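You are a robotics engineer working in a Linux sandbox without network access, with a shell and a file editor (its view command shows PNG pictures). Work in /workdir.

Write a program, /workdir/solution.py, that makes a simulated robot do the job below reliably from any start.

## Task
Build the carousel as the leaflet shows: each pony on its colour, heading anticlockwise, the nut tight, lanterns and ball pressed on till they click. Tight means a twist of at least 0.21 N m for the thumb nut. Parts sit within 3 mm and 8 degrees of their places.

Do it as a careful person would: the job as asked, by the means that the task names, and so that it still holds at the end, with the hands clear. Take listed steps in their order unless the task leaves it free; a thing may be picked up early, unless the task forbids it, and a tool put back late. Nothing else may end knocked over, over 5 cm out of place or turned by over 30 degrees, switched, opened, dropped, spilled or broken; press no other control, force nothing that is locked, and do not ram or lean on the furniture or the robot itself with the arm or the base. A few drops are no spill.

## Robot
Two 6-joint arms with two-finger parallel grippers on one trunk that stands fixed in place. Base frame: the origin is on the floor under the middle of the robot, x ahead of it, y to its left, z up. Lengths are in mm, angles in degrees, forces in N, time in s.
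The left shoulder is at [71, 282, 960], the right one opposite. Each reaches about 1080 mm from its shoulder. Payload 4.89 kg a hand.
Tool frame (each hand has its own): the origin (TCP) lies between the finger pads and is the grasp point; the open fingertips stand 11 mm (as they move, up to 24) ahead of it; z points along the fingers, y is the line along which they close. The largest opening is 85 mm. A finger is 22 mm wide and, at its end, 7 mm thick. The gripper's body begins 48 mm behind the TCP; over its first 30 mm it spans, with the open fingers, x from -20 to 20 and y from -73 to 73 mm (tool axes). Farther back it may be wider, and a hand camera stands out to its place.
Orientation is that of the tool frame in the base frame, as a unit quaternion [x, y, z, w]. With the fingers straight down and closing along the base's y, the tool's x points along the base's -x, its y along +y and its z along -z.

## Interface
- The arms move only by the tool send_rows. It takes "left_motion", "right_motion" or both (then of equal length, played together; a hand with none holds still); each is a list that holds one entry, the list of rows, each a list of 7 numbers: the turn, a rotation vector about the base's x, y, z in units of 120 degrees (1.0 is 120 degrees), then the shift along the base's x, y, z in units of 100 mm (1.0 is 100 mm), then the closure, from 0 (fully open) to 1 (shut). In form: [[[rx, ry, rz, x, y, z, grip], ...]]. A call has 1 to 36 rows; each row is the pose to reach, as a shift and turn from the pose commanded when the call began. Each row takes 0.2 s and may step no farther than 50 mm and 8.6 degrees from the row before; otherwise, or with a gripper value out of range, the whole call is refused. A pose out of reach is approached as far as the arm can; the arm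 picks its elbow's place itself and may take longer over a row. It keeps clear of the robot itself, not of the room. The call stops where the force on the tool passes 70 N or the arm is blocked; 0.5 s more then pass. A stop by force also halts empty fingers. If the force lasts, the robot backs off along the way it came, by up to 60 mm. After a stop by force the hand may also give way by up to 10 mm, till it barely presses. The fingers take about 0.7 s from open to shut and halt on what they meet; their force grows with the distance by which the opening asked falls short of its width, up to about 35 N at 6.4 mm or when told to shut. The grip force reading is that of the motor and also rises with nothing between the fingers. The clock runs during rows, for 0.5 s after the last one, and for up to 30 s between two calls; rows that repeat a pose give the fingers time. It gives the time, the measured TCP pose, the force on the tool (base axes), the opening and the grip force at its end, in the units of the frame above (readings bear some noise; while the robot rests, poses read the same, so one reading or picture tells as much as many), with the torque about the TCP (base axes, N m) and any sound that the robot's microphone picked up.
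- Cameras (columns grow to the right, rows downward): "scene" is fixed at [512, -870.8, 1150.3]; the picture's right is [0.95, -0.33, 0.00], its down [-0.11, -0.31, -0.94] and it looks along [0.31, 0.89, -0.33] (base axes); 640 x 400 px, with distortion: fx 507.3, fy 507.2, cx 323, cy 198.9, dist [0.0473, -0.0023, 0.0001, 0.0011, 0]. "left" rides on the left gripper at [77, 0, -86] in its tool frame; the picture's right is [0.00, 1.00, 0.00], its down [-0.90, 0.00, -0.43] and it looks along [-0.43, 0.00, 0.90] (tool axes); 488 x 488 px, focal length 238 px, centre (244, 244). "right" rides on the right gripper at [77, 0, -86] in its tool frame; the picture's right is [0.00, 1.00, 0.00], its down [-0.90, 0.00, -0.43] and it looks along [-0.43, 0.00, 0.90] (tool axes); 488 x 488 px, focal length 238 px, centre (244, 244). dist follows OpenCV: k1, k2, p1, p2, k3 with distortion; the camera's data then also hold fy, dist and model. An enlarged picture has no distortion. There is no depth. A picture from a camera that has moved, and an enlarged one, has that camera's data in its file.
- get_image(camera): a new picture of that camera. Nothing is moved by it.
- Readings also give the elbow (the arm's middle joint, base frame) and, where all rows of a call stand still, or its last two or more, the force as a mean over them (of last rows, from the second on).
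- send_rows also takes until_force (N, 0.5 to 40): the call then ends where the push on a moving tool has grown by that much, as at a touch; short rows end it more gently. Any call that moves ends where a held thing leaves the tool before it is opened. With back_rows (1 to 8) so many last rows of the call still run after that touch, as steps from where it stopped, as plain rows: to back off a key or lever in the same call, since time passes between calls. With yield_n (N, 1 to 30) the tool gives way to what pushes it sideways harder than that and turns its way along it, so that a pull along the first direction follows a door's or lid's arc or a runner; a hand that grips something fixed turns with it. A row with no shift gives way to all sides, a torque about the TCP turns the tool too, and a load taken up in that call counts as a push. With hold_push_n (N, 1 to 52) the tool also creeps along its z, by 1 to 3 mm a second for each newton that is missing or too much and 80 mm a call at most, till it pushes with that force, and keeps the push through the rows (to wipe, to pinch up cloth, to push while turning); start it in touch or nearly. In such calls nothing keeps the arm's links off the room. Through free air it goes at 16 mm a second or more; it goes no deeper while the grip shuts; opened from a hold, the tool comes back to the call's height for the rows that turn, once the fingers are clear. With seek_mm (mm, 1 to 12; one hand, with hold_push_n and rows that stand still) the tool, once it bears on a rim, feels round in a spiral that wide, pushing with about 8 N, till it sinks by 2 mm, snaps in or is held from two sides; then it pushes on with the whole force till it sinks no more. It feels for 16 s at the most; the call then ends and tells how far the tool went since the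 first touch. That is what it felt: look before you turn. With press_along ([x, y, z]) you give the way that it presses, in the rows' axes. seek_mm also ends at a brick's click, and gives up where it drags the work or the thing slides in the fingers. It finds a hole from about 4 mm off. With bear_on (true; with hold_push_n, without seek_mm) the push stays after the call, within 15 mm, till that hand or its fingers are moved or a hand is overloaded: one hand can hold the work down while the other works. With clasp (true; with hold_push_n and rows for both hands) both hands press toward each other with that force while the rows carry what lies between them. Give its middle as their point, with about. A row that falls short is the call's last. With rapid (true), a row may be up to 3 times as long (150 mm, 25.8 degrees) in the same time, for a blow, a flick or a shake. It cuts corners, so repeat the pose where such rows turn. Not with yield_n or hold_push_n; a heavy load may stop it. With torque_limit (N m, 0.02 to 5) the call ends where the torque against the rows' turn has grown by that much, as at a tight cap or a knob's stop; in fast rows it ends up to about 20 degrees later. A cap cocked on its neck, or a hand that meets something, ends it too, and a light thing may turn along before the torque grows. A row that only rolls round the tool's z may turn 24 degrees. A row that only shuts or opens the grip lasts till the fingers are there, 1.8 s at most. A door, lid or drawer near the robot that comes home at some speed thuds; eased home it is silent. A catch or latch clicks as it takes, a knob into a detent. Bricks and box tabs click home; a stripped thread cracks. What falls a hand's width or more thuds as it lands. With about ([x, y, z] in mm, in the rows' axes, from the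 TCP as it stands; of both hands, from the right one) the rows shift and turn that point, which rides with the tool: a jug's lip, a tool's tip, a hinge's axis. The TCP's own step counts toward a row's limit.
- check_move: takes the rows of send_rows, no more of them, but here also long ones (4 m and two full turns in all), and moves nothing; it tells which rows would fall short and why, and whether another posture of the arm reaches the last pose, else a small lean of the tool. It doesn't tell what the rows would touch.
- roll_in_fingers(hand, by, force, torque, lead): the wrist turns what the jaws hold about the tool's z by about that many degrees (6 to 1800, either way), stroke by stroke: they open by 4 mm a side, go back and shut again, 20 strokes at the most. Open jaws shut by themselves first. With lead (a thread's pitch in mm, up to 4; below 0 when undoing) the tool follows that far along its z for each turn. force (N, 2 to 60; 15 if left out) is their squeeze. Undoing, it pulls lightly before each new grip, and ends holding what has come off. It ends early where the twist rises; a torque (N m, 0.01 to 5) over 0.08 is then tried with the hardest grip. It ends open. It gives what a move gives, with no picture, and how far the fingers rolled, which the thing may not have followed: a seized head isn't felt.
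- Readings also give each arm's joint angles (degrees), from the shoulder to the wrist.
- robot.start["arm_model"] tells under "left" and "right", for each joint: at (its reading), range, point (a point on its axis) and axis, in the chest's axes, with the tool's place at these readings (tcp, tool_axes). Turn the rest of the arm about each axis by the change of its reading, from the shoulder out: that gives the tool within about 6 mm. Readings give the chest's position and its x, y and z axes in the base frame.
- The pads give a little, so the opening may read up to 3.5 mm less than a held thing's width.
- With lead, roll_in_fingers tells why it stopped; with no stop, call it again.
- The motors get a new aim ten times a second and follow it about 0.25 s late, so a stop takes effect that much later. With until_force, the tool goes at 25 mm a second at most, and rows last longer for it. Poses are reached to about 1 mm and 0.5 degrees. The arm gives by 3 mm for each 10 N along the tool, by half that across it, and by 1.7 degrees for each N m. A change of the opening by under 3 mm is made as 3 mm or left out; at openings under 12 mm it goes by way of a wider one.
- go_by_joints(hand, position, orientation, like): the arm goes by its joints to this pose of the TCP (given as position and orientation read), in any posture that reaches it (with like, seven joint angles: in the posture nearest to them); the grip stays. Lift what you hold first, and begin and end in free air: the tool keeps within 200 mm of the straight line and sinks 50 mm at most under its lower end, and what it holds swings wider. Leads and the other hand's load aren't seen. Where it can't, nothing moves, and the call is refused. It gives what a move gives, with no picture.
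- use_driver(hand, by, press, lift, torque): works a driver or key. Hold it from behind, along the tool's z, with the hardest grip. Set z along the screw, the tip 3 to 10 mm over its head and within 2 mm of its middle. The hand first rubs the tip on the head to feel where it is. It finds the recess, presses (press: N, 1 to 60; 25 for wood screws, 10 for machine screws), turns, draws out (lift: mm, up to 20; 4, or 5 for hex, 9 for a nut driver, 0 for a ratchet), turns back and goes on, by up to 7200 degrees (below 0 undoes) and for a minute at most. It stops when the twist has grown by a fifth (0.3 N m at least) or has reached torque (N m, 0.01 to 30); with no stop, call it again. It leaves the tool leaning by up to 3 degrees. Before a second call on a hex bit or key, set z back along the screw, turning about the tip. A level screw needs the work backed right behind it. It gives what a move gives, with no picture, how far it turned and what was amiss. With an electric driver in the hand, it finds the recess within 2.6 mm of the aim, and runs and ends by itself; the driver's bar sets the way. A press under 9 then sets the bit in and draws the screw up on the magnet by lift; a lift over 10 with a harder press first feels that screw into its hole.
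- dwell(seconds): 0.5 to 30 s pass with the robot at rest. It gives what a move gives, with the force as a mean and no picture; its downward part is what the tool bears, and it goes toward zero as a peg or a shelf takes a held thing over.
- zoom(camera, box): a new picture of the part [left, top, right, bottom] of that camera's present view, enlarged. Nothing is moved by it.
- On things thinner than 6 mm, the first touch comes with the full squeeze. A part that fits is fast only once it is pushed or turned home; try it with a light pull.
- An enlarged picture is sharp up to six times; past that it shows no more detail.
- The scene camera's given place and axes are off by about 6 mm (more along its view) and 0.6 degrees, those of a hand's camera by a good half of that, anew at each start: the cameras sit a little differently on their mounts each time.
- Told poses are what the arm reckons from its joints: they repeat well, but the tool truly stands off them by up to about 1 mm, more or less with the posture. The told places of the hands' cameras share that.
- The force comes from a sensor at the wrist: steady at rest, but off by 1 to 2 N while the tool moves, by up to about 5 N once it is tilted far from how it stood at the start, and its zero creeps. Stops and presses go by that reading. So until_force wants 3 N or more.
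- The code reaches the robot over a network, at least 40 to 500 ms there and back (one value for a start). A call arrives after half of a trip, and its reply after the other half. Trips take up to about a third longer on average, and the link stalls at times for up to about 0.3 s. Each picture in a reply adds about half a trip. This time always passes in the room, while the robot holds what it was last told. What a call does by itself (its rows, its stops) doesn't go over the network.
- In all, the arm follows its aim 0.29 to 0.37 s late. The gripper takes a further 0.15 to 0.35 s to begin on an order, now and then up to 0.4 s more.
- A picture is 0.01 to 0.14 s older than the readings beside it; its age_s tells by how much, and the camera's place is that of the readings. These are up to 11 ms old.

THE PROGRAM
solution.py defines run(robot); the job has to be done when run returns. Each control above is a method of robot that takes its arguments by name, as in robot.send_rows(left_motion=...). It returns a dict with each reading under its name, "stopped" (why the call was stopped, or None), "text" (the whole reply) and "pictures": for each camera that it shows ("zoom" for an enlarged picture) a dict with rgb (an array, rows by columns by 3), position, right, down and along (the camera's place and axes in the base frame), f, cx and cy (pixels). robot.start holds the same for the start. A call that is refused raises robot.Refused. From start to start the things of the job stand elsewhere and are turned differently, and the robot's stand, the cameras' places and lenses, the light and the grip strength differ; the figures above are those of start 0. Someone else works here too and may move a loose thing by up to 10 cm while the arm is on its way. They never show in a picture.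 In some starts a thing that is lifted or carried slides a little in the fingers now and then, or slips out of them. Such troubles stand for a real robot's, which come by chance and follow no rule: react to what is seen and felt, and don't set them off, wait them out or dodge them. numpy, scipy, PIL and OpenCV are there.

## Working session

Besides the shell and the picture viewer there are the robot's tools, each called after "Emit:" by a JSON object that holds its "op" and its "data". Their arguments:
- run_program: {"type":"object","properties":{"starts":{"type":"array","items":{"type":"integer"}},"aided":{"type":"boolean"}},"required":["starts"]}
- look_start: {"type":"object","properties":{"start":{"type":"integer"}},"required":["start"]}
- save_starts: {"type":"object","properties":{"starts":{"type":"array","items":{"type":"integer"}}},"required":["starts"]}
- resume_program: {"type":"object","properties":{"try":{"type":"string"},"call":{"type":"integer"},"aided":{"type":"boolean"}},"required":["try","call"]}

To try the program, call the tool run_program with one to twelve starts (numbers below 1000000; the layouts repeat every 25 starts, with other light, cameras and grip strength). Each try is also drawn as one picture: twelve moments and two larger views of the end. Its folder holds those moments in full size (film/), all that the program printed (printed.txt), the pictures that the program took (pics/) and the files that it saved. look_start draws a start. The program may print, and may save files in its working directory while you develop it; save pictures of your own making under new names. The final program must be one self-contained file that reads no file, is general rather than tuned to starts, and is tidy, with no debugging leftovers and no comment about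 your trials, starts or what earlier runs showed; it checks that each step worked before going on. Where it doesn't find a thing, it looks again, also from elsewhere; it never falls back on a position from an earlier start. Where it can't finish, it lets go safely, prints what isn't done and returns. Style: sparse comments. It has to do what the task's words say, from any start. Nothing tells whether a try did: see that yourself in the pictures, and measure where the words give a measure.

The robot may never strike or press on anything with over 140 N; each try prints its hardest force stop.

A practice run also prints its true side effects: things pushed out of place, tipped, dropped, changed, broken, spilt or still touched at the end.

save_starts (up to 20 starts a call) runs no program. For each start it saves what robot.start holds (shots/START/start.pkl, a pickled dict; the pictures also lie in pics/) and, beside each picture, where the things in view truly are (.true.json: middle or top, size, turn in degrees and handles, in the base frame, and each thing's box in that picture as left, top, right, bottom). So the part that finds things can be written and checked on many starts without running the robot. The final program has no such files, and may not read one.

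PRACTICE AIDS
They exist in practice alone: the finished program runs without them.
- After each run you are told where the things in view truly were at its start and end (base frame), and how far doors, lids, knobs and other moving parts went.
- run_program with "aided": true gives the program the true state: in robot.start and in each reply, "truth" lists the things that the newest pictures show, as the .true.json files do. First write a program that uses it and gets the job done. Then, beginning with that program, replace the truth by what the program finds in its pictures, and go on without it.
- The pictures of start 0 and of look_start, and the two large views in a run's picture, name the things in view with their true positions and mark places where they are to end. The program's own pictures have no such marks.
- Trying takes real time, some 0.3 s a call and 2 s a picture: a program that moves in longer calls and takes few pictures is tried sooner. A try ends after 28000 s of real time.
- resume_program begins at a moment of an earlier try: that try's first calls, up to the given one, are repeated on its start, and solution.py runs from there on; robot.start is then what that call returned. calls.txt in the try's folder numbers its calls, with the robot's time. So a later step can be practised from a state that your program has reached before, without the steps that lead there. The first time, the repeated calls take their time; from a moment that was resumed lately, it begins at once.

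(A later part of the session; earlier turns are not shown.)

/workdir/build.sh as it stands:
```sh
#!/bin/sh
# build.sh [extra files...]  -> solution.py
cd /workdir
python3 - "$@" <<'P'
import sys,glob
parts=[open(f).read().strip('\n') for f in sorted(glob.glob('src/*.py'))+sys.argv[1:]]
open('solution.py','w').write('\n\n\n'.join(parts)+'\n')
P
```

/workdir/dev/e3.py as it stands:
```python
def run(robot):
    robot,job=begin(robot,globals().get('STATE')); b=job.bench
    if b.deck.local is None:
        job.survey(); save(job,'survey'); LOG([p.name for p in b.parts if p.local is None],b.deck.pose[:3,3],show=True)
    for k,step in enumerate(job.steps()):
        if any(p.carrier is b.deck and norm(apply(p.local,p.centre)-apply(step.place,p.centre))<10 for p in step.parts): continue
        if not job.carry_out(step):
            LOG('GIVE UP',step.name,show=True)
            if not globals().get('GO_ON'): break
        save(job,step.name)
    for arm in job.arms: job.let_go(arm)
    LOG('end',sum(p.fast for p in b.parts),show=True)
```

View /workdir/runs/029_start135/film.png

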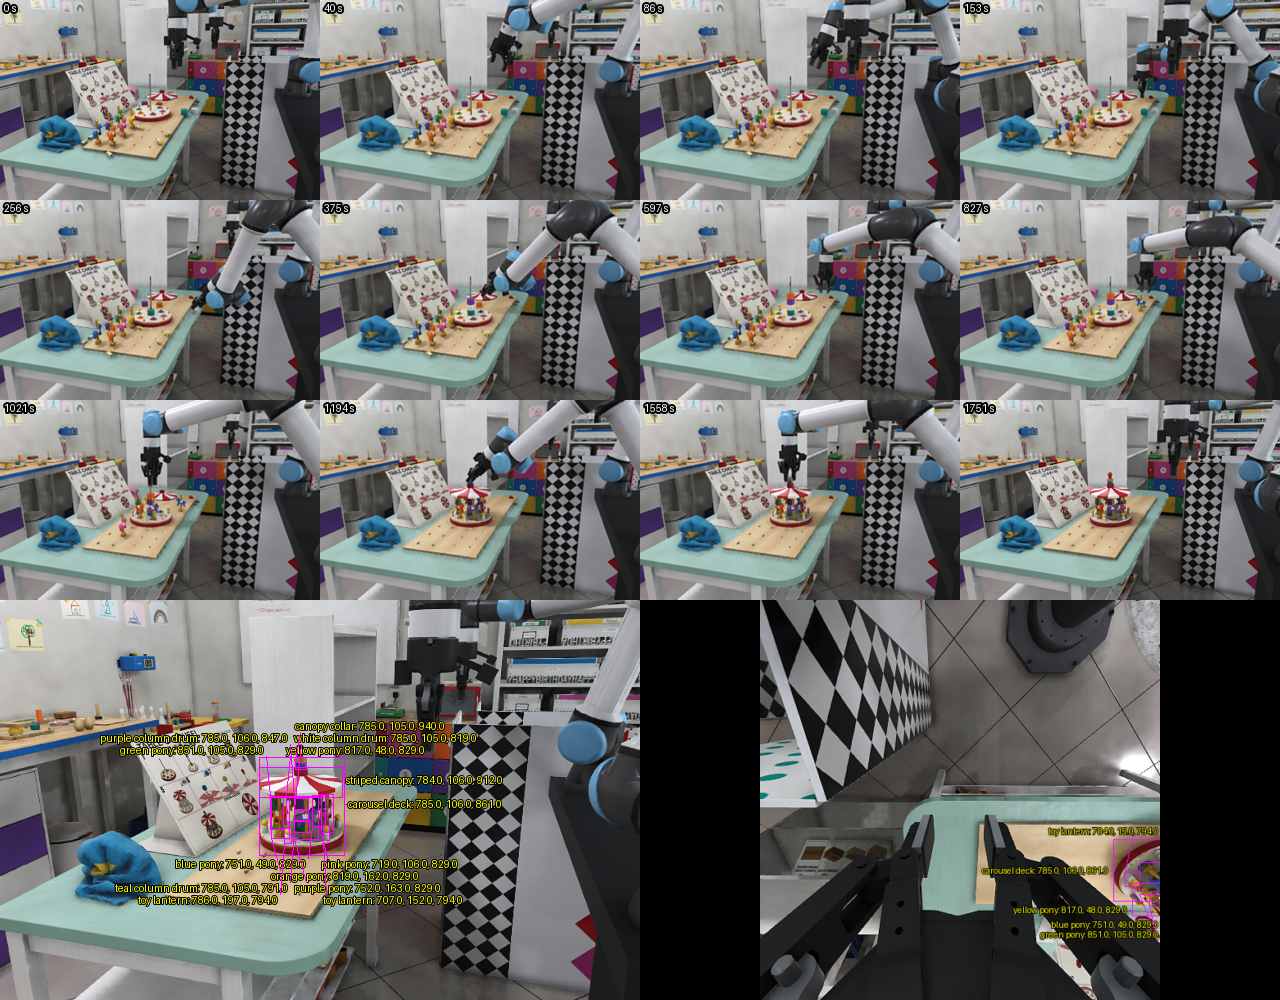

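```bash
cd /workdir; cat src/10_geometry.py src/30_vision.py
```

```text
"""Builds the table carousel: drums, lanterns, ponies, canopy, collar, thumb nut and ball.

Lengths are in mm, angles in degrees. Poses are 4x4 matrices in the base frame.
"""
import heapq
import itertools
from collections import namedtuple
from functools import cached_property

import cv2
import numpy as np
from scipy.optimize import least_squares
from scipy.spatial import ConvexHull
from scipy.spatial.transform import Rotation


# ---------------------------------------------------------------- geometry

X, Y, UP = np.eye(3)
DOWN = np.diag([-1.0, 1.0, -1.0])
norm = np.linalg.norm


def unit(v):
    v = np.asarray(v, float)
    return v / np.maximum(norm(v, axis=-1, keepdims=True), 1e-12)


def rotation(vector):
    vector = np.asarray(vector, float)
    return Rotation.from_rotvec(vector.reshape(-1, 3), degrees=True).as_matrix().reshape(*vector.shape, 3)


def rotvec(R):
    return Rotation.from_matrix(R.reshape(-1, 3, 3)).as_rotvec(degrees=True).reshape(R.shape[:-1])


def turn(axis, angle):
    return rotation(np.multiply.outer(angle, axis))


def angle_between(a, b):
    return np.degrees(np.arctan2(norm(np.cross(a, b), axis=-1), np.sum(a * b, axis=-1)))


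def swing(a, b):
    """The shortest turn that takes direction a to direction b."""
    return rotation(unit(np.cross(a, b) + 1e-9 * X) * angle_between(a, b)[..., None])


def heading(angle):
    a = np.radians(angle)
    return np.stack([np.cos(a), np.sin(a), 0 * a], -1)


def azimuth(v):
    return np.degrees(np.arctan2(v[..., 1], v[..., 0]))


def wrap(angle):
    return (angle + 180) % 360 - 180


def pose(R=np.eye(3), p=(0, 0, 0)):
    p = np.asarray(p, float)
    T = np.zeros(np.broadcast_shapes(R.shape[:-2], p.shape[:-1]) + (4, 4))
    T[..., :3, :3], T[..., :3, 3], T[..., 3, 3] = R, p, 1
    return T


def inverse(T):
    return np.linalg.inv(T)


def apply(T, points):
    return np.asarray(points, float) @ T[:3, :3].T + T[:3, 3]


def shifted(T, offset):
    return pose(T[..., :3, :3], T[..., :3, 3] + offset)


def turned(T, R, about):
    return pose(R, about - R @ about) @ T


def backed(T, distance):
    return shifted(T, -distance * T[..., :3, 2])


def ramp(value, zero, one):
    return np.clip((value - zero) / (one - zero), 0, 1)


def grid(*axes):
    return np.array(list(itertools.product(*axes)), float)


def directions(count):
    k = np.arange(count) + 0.5
    z = 1 - 2 * k / count
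    return heading(137.508 * k) * np.sqrt(1 - z * z)[:, None] + z[:, None] * UP


# ---------------------------------------------------------------- the robot's build

CAMERA = pose(np.array([[0, 1, 0], [-0.90252, 0, -0.43065], [-0.43065, 0, 0.90252]]).T, [77, 0, -86])
FOCAL, PIXELS = 237.6, 488
UPPER_ARM, FOREARM, SIDE_STEP, WRIST_LINK, HAND, LINK_RADIUS = 425.0, 392.0, 134.0, 100.0, 242.0, 65.0
OPEN = 85.0


def arm_base(side):
    return np.array([60.0, 420.0 * side, 960.0])


def home(side):
    return pose(DOWN, [450, 440 * side, 1070])


def solve_arm(T, side):
    """For tool poses: the reach left over (below 0: not possible), the wrist's roll, and points along the arm."""
    x, y, z, p = (T[..., :3, k] for k in range(4))
    wrist = p - HAND * z
    w = wrist - arm_base(side)
    radius = np.maximum(np.hypot(w[..., 0], w[..., 1]), SIDE_STEP)
    pan = azimuth(w) + side * np.degrees(np.arcsin(SIDE_STEP / radius))
    ahead, across = heading(pan), heading(pan + 90)
    pitch = np.arctan2(-np.sum(z * ahead, -1), -z[..., 2])
    link = ahead * np.cos(pitch)[..., None] - UP * np.sin(pitch)[..., None]
    outer = wrist - WRIST_LINK * link + side * SIDE_STEP * across
    a, b = np.sum((outer - arm_base(side)) * ahead, -1), outer[..., 2] - arm_base(side)[2]
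    span = np.hypot(a, b)
    bend = np.arccos(np.clip((span ** 2 - UPPER_ARM ** 2 - FOREARM ** 2) / (2 * UPPER_ARM * FOREARM), -1, 1))
    lift = np.arctan2(a, b) - np.arctan2(FOREARM * np.sin(bend), UPPER_ARM + FOREARM * np.cos(bend))
    elbow = arm_base(side) + UPPER_ARM * (ahead * np.sin(lift)[..., None] + UP * np.cos(lift)[..., None])
    roll = np.degrees(np.arctan2(-np.sum(y * link, -1), -np.sum(x * link, -1)))
    spare = np.minimum.reduce([812 - span, span - 270, 169 - abs(roll), 200 * (0.9 - abs(np.sum(z * across, -1))),
                               125 - abs(np.degrees(lift + bend - pitch) - 140)])
    inner = wrist - WRIST_LINK * link
    forearm = [outer + t * (elbow - outer) for t in (0, 0.25, 0.5, 0.75, 1)]
    return spare, roll, np.stack([wrist, inner, (inner + outer) / 2, *forearm], -2)


def configuration(T, side):
    """A tool pose as its position, its lean from straight down and the wrist's roll."""
    z = T[..., :3, 2]
    lean = unit(z[..., :2]) * angle_between(z, -UP)[..., None]
    return np.concatenate([T[..., :3, 3], lean, solve_arm(T, side)[1][..., None]], -1)


def tool_pose(c, side):
    T = pose(rotation(c[..., 4, None] * X - c[..., 3, None] * Y) @ DOWN, c[..., :3])
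    return T @ pose(turn(UP, solve_arm(T, side)[1] - c[..., 5]))


def tip_reach(width):
    """How far the fingertips stand ahead of the TCP at this opening."""
    return np.sqrt(57.3 ** 2 - (width / 2 - 5.8) ** 2) - 33.2


def hand_spheres(width):
    """The gripper as spheres (x, y, z, radius) in the tool frame."""
    tip, half = tip_reach(width), width / 2
    edge = np.linspace(-11, 11, 7)
    pads = np.vstack([grid(edge, [half, half + 7], [tip], [0]),
                      grid([-11, 11], [half, half + 7], tip - np.array([4, 8, 13, 18, 24, 30, 36]), [0]),
                      grid([-5, 0, 5], [half + 3.5], tip - np.array([5, 11, 17, 23, 29, 35]), [3.5]),
                      grid([-4, 4], [half + 9.5], tip - np.array([10, 16, 22, 28, 34]), [4.5])])
    root, knuckle = np.array([half + 8, tip - 46]), np.array([half + 23, tip - 51])
    hinge = np.array([61, -64 - 0.28 * width])
    links = [root + t * (np.array([13, -84]) - root) for t in (0.2, 0.4, 0.6, 0.8)]
    links = [[x, *yz, 10] for yz in links for x in (-11, 0, 11)]
    links += [[x, *yz, 9.5] for yz in (root, (root + knuckle) / 2, knuckle) for x in (-6, 6)]
    links += [[x, *(knuckle + t * (hinge - knuckle)), 9] for t in (0.25, 0.5, 0.75, 1) for x in (-4, 4)]
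    side = np.vstack([pads, links, grid([-8, 8], [12], [-60, -72], [13]), grid([-6, 6], [27, 42], [-82], [15]),
                      grid([-24, 24], [18], [-95], [15]), grid([-48], [8], [-86, -98, -110], [13]),
                      grid([72, 86], [9], [-88, -102], [13]), grid([45, 58], [6], [-106], [11]),
                      grid([-22, 0, 22], [26], [-114], [12])])
    middle = [[0, 0, -122, 40], [0, 0, -145, 41], [0, 0, -170, 42], [0, 0, -200, 46]]
    return np.vstack([side, side * [1, -1, 1, 1], middle])


def hand_boxes(width):
    """Boxes (low corner, high corner) of the gripper that stand in its own camera's view."""
    tip, half = tip_reach(width), width / 2
    one = np.array([[[-11.3, half + 0.3, tip - 38], [11.3, half + 7.5, tip + 0.4]],
                    [[-9, half + 6, tip - 45], [9, half + 14, tip - 5]],
                    [[-15, half, tip - 60], [15, half + 33, tip - 37]],
                    [[-20, min(half, 22), -75], [20, 70, tip - 52]],
                    [[-20, 0, -90], [20, 40, -47]]])
    return np.vstack([one, np.sort(one * [1, -1, 1], axis=1)])
# ---------------------------------------------------------------- seeing

# hue, its spread, least and most saturation
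PALETTE = {'red': (357, 10, 0.45, 2), 'orange': (20, 7, 0.55, 2), 'gold': (41, 14, 0.53, 2), 'yellow': (47, 8, 0.52, 2),
           'green': (138, 18, 0.37, 2), 'teal': (175, 16, 0.4, 2), 'blue': (215, 8, 0.4, 2),
           'purple': (272, 24, 0.27, 2), 'pink': (328, 12, 0.38, 2), 'wood': (36, 10, 0.22, 0.5),
           'white': (0, 180, -1, 0.085), 'paper': (0, 180, -1, 0.13), 'cream': (0, 180, -1, 0.2)}
LOOKALIKES = [{'gold', 'yellow'}, {'white', 'cream'}, {'white', 'paper'}, {'white', ''}]
CREAM = np.array([1.05, 1.02, 0.93])


def hsv(rgb):
    return cv2.cvtColor(rgb.reshape(1, -1, 3), cv2.COLOR_RGB2HSV).reshape(rgb.shape)


def likeness(colours, name, slack=0.0):
    """From 0 to 1: how well HSV values match a named colour."""
    hue, spread, least, most = np.add(PALETTE[name], [0, 30 * slack, -0.6 * slack, slack])
    h, s, v = np.moveaxis(colours, -1, 0)
    lit = ramp(v, 0.03, 0.08) if least > 0 else ramp(v, 0.16, 0.3)
    return (ramp(abs(wrap(h - hue)), spread + 4, spread - 2) * ramp(s, least - 0.05, least + 0.05)
            * ramp(s, most + 0.04, most - 0.04) * lit)


def colours_of(pieces):
    return np.array([piece.colour if piece else '' for piece in pieces], str)


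class Lens:
    """What has been learnt of a hand's camera: how it sits on its mount, and its colour cast."""

    def __init__(self):
        self.offset, self.balance = np.eye(4), np.ones(3)


class View:
    def __init__(self, picture, lens, width, *blockers):
        axes = np.array([picture['right'], picture['down'], picture['along']]).T
        self.told = pose(Rotation.from_matrix(axes).as_matrix(), picture['position'])
        self.rgb = cv2.GaussianBlur(picture['rgb'].astype(np.float32) / 255, (0, 0), 0.7)
        self.focal, self.middle = picture['f'], np.array([picture['cx'], picture['cy']]) - 0.5
        self.lens, self.hands = lens, [gripper(width).put(self.told @ inverse(CAMERA)), *blockers]

    @property
    def pose(self):
        return self.told @ self.lens.offset

    @property
    def eye(self):
        return self.pose[:3, 3]

    def local(self, points):
        C = self.pose
        return (points - C[:3, 3]) @ C[:3, :3]

    def project(self, points):
        p = self.local(points)
        return self.middle + self.focal * p[..., :2] / np.maximum(p[..., 2:], 1e-3)

    def rays(self, pixels):
        p = (pixels - self.middle) / self.focal
        return unit(np.concatenate([p, np.ones_like(p[..., :1])], -1) @ self.pose[:3, :3].T)

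    def on_level(self, pixels, height):
        rays = self.rays(pixels)
        return self.eye + rays * ((height - self.eye[2]) / np.minimum(rays[..., 2], -1e-3))[..., None]

    def holds(self, pixels, margin=1):
        return np.all((pixels >= margin) & (pixels <= len(self.rgb) - 1 - margin), -1)

    def sample(self, pixels):
        at = pixels.astype(np.float32).reshape(len(pixels), -1, 2)
        rgb = cv2.remap(self.rgb, at[..., 0], at[..., 1], cv2.INTER_LINEAR, borderMode=cv2.BORDER_REPLICATE)
        return (rgb.reshape(*pixels.shape[:-1], 3) * self.lens.balance).astype(np.float32)

    @cached_property
    def colours(self):
        return hsv((self.rgb * self.lens.balance).astype(np.float32))

    def blobs(self, colour, others=(), region=True):
        """Middles and areas, in pixels, of the patches of a colour that the other things do not account for."""
        mask = ((likeness(self.colours, colour) > 0.5) & region).astype(np.uint8)
        for thing in others:
            for piece in thing.pieces:
                if piece.colour in (colour, 'paper') or {colour, piece.colour} in LOOKALIKES:
                    points = apply(thing.pose, piece.points)
                    if self.local(points)[:, 2].min() > 10:
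                        hull = cv2.convexHull(self.project(points).astype(np.int32))
                        cv2.fillConvexPoly(mask, hull, 0)
                        cv2.polylines(mask, [hull], True, 0, 5)
        _, _, stats, middles = cv2.connectedComponentsWithStats(cv2.morphologyEx(mask, cv2.MORPH_OPEN, np.ones((3, 3))))
        return middles[1:], stats[1:, cv2.CC_STAT_AREA]


class Outline:
    """Points along the edges that a thing shows in a view, and where the picture has them."""

    def __init__(self, view, thing, others):
        self.view, T = view, thing.pose
        spacing = np.clip(thing.radius / 18, 1, 2.5)
        points, normals, pieces = [np.zeros((0, 3))], [np.zeros((0, 2))], []
        for piece in thing.pieces:
            corners = apply(T, piece.points)
            depths = view.local(corners)[:, 2]
            if piece.trust and depths.min() > 10:
                pixels = view.project(corners)
                a = cv2.convexHull(pixels.astype(np.float32), returnPoints=False)[:, 0]
                b = np.roll(a, -1)
                lengths = norm(pixels[b] - pixels[a], axis=1)
                ends = np.cumsum(lengths)
                along = np.arange(0, ends[-1], spacing * view.focal / depths.mean())
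                k = np.searchsorted(ends, along, 'right')
                points.append(corners[b[k]] + (corners[a[k]] - corners[b[k]]) * ((ends[k] - along) / lengths[k])[:, None])
                normals.append(unit(pixels[b[k]] - pixels[a[k]])[:, ::-1] * [1, -1])
                pieces += [piece] * len(k)
        points, normals, pieces = np.vstack(points), np.vstack(normals), np.array(pieces, object)
        pixels, scale = view.project(points), view.focal / view.local(points)[:, 2]
        colours, far = colours_of(pieces), norm(points - view.eye, axis=1)
        trust, face = spacing * np.array([piece.trust for piece in pieces]), np.array([p.face for p in pieces], bool)
        step = 0.4 * scale[:, None] * normals
        rays = view.rays(np.vstack([pixels - step, pixels + step]))
        own, blocking = cast(view.eye, rays, [thing]), cast(view.eye, rays, [*view.hands, *others])
        (inside, outside), (_, depth) = np.split(own[1], 2), np.split(own[0], 2)
        behind = np.split(colours_of(np.where(own[0] < blocking[0], own[1], blocking[1])), 2)[1]
        shown = (inside == pieces) & (depth > far - 3) & (face | (colours_of(outside) != colours))
        keep = shown & view.holds(pixels, 3) & (np.minimum(*np.split(blocking[0], 2)) > far - 3)
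        keep &= face | (behind != colours)
        self.whole, self.trust = trust[shown].sum(), trust[keep]
        self.faint = np.array([a == b or {a, b} in LOOKALIKES for a, b in zip(colours[keep], behind[keep])], bool)
        self.local = apply(inverse(T), points[keep])
        self.pixels, self.normals, self.scale, self.colours = pixels[keep], normals[keep], scale[keep], colours[keep]

    def search(self, reach):
        """Looks along each normal, `reach` mm either way, for the edge of the right colour."""
        self.found, self.strength = self.pixels, np.zeros(len(self.pixels))
        if not len(self.pixels):
            return self
        steps = np.arange(-17, 18)
        stride = np.maximum(reach * self.scale / 12, 0.5)[:, None] * self.normals
        line = self.pixels[:, None] + stride[:, None] * steps[:, None]
        aside = self.normals[:, None, ::-1] * [1, -1] * np.maximum(0.25 * self.scale, 0.7)[:, None, None]
        rgb = sum(self.view.sample(line + k * aside) for k in (-1, 0, 1)) / 3
        colours, tone = hsv(rgb), np.sqrt(rgb)
        slope = norm(tone[:, 6:-4] - tone[:, 4:-6], axis=2)
        rise = norm(tone[:, 8:-2] - tone[:, 2:-8], axis=2)
        fits = np.zeros_like(slope)
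        for name in set(self.colours):
            rows = self.colours == name
            if name == 'hole':
                value = colours[rows, :, 2] + 0.02
                fits[rows] = ramp(value[:, 8:-2] / value[:, 2:-8], 1.1, 1.7)
            else:
                like, about = likeness(colours[rows], name), likeness(colours[rows], name, 0.12)
                within, beyond = (about[:, 2:-8] + about[:, :-10]) / 2, (like[:, 8:-2] + like[:, 10:]) / 2
                fits[rows] = (0.05 + 0.95 * within) * (1 - 0.75 * beyond * ~self.faint[rows, None])
        peak = np.pad((slope[:, 1:-1] >= slope[:, 2:]) & (slope[:, 1:-1] > slope[:, :-2]), ((0, 0), (1, 1)))
        merit = peak * fits * ramp(rise, 0.015, 0.09) * self.view.holds(line[:, 5:-5], 2)
        rows = np.arange(len(merit))
        best = np.argmax(merit * np.sqrt(slope) * np.exp(-(steps[5:-5] / 11) ** 2), 1).clip(1, 23)
        a, b, c = (slope[rows, best + k] for k in (-1, 0, 1))
        exact = best - 12 + np.clip(0.5 * (a - c) / np.minimum(a - 2 * b + c, -1e-6), -0.5, 0.5)
        self.found, self.strength = self.pixels + exact[:, None] * stride, merit[rows, best]
        return self

    def misses(self, T):
        """How far, in mm, the edges found lie outside those of the thing at pose T."""
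        return np.sum((self.found - self.view.project(apply(T, self.local))) * self.normals, 1) / self.scale

    def slopes(self, T, pivot):
        points = apply(T, self.local)
        p = self.view.local(points)
        pull = np.column_stack([self.normals, -np.sum(self.normals * p[:, :2], 1) / p[:, 2]]) @ self.view.pose[:3, :3].T
        return np.hstack([pull, np.radians(np.cross(points - pivot, pull))])

    def agreement(self, T):
        return self.strength * np.exp(-(self.misses(T) / (0.6 + 1 / self.scale)) ** 2)


def fit(views, thing, others, spread, reaches, frame=np.eye(3), floor=None, least=0.0):
    """Moves a thing till its edges lie on those in the views. Returns the share of them that agree.

    `spread` is how far it may be off, in three shifts and three turns along the axes of `frame`;
    `floor` gives the heights of points over what it rests on; `least` is the share of it that should show.
    """
    guess, T, axes = thing.pose, thing.pose, np.kron(np.eye(2), frame)
    stiffness = axes @ np.diag(np.asarray(spread, float) ** -2) @ axes.T
    for reach in reaches:
        outlines = [Outline(view, thing.put(T), others).search(reach) for view in views]
        for _ in range(4):
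            pivot = apply(T, thing.centre)
            H = stiffness.copy()
            g = stiffness @ np.r_[apply(guess, thing.centre) - pivot, rotvec(guess[:3, :3] @ T[:3, :3].T)]
            for outline in outlines:
                J, miss = outline.slopes(T, pivot), outline.misses(T)
                noise = np.hypot(0.2 * reach, 0.3 / outline.scale)
                weight = 0.2 * outline.strength * outline.trust / noise ** 2 / (1 + (miss / (2.5 * noise)) ** 2) ** 2
                H, g = H + J.T @ (J * weight[:, None]), g + J.T @ (miss * weight)
            if floor:
                points = apply(T, thing.points)
                heights = floor(points)
                J = np.r_[UP, np.radians(np.cross(points[heights < heights.min() + 1].mean(0) - pivot, UP))]
                H, g = H + 2 * np.outer(J, J), g - 2 * J * heights.min()
            step = np.linalg.solve(H, g)
            T = shifted(turned(T, rotation(step[3:]), pivot), step[:3])
    thing.put(T)
    shown = max(sum(outline.trust.sum() for outline in outlines), least * outlines[0].whole)
    agreed = sum(outline.agreement(T) @ outline.trust for outline in outlines)
    return agreed / (shown + 10)


def guesses(view, thing, others, near, within, orientations, count):
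    """Poses at about the height of `near`, and `within` mm of it, in which the thing best covers its colours."""
    far = norm(near - view.eye)
    aim = swing(view.pose[:3, 2], unit(near - view.eye)) @ view.pose[:3, :3]
    cell = thing.radius / 16
    half = 18 + int(within / cell)
    steps = np.arange(-half, half + 1) * cell / far
    rays = unit(np.dstack([*np.meshgrid(steps, steps), np.ones((len(steps),) * 2)]) @ aim.T)
    pixels = view.project(view.eye + rays)
    colours = hsv(view.sample(pixels))
    depth, struck = cast(view.eye, rays.reshape(-1, 3), [*view.hands, *others])
    known = colours_of(struck).reshape(rays.shape[:2])
    clear = view.holds(pixels) & (depth.reshape(known.shape) > far - 0.5 * thing.radius)
    names = sorted({piece.colour for piece in thing.pieces} & set(PALETTE))
    evidence = []
    for name in names:
        alike = np.isin(known, [name, *(other for pair in LOOKALIKES if name in pair for other in pair)])
        signs = np.minimum(2 * likeness(colours, name) - 1, np.where(alike, 0.15, 1))
        evidence.append(np.where(clear, signs, -0.1).astype(np.float32))
    results = []
    for R in orientations:
        labels = np.zeros((37, 37), np.uint8)
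        for piece in sorted(thing.pieces, key=lambda piece: R[2] @ piece.centre):
            if piece.colour in names:
                p = (piece.points - thing.centre) @ (R.T @ aim) + far * UP
                corners = (18 + p[:, :2] / p[:, 2:] * far / cell) * 16
                cv2.fillConvexPoly(labels, cv2.convexHull(corners.astype(np.int32)), names.index(piece.colour) + 1, shift=4)
        score = sum(cv2.matchTemplate(layer, (labels == k + 1).astype(np.float32), cv2.TM_CCORR)
                    for k, layer in enumerate(evidence))
        _, best, _, (column, row) = cv2.minMaxLoc(score)
        if best > 0.1 * np.count_nonzero(labels):
            results.append((best, R, rays[row + 18, column + 18]))
    chosen = []
    for _, R, ray in sorted(results, key=lambda result: -result[0]):
        if len(chosen) < count and all(norm(rotvec(R @ T[:3, :3].T)) > 28 for T in chosen):
            chosen.append(pose(R, view.eye + far * ray - R @ thing.centre))
    return chosen


def spot_deck(view, deck):
    """Finds the bare deck by its ring of coloured spots. Returns how well the best place fits."""
    marks = {colour: SPOT_RING * heading(angle) for colour, angle in SPOTS.items()}
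    probes = np.array([mark + 13 * heading(np.arange(0, 360, 45.0)) for mark in marks.values()])
    between = np.vstack([radius * heading(np.array(STUDS, float)) for radius in (35, SPOT_RING)])
    found = {}
    for colour in SPOTS:
        middles, areas = view.blobs(colour)
        found[colour] = view.on_level(middles[np.argsort(-areas)[:8]], view.eye[2] - 1) - view.eye
    best = 0
    for one, two in itertools.combinations(SPOTS, 2):
        for a, b in itertools.product(found[one], found[two]):
            drop = norm(marks[two] - marks[one]) / max(norm(b - a), 1e-6)
            if 100 < drop < 700:
                R = turn(UP, azimuth(b - a) - azimuth(marks[two] - marks[one]))
                T = pose(R, view.eye + drop * a - R @ marks[one])
                colours = hsv(view.sample(view.project(apply(T, probes))))
                score = np.mean([likeness(row, colour).mean() for row, colour in zip(colours, SPOTS)])
                score *= np.mean(hsv(view.sample(view.project(apply(T, between))))[:, 1] < 0.35)
                if score > best:
                    best = score
                    deck.put(T)
    return best


def balance_colours(views, deck):
    """Takes out a camera's colour cast, by the deck's cream top."""
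    lens = views[0].lens
    between = apply(deck.pose, np.vstack([radius * heading(np.array(STUDS, float)) for radius in (35, 50, 65, 78)]))
    rgb = np.vstack([view.sample(view.project(between)) for view in views])
    lens.balance = lens.balance * CREAM / np.median(rgb / rgb.mean(1, keepdims=True), 0)


def calibrate(views, deck, marks, level=None):
    """Finds how a camera sits on its mount from where it saw the deck's marks in several views.

    Returns the deck's pose and the largest miss in mm.
    """
    lens, guess = views[0].lens, deck.pose

    def misses(v):
        lens.offset = pose(rotation(v[3:6]), v[:3])
        T = pose(turn(UP, v[9]) @ guess[:3, :3], guess[:3, 3] + v[6:9])
        return T, np.array([view.local(apply(T, SPOT_RING * heading(np.array([*SPOTS.values()], float)))) - seen
                            for view, seen in zip(views, marks)])

    def cost(v):
        T, miss = misses(v)
        height = 0 if level is None else (T[2, 3] - level) / 0.05
        return np.r_[(miss / [1, 1, 2.5]).ravel(), v[:3] / 4, v[3:6] / 0.4, height]

    T, miss = misses(least_squares(cost, np.zeros(10)).x)
    return T, abs(miss[..., :2]).max()
```

```bash
cd /workdir && ./build.sh dev/log.py dev/e3.py && cp solution.py dev/solution_030.py && cp -r src dev/src_030; df -h /workdir | tail -1; du -sh runs
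```

```text
/dev/vda        252G  7.7G   74G  10% /
6.2G	runs
```

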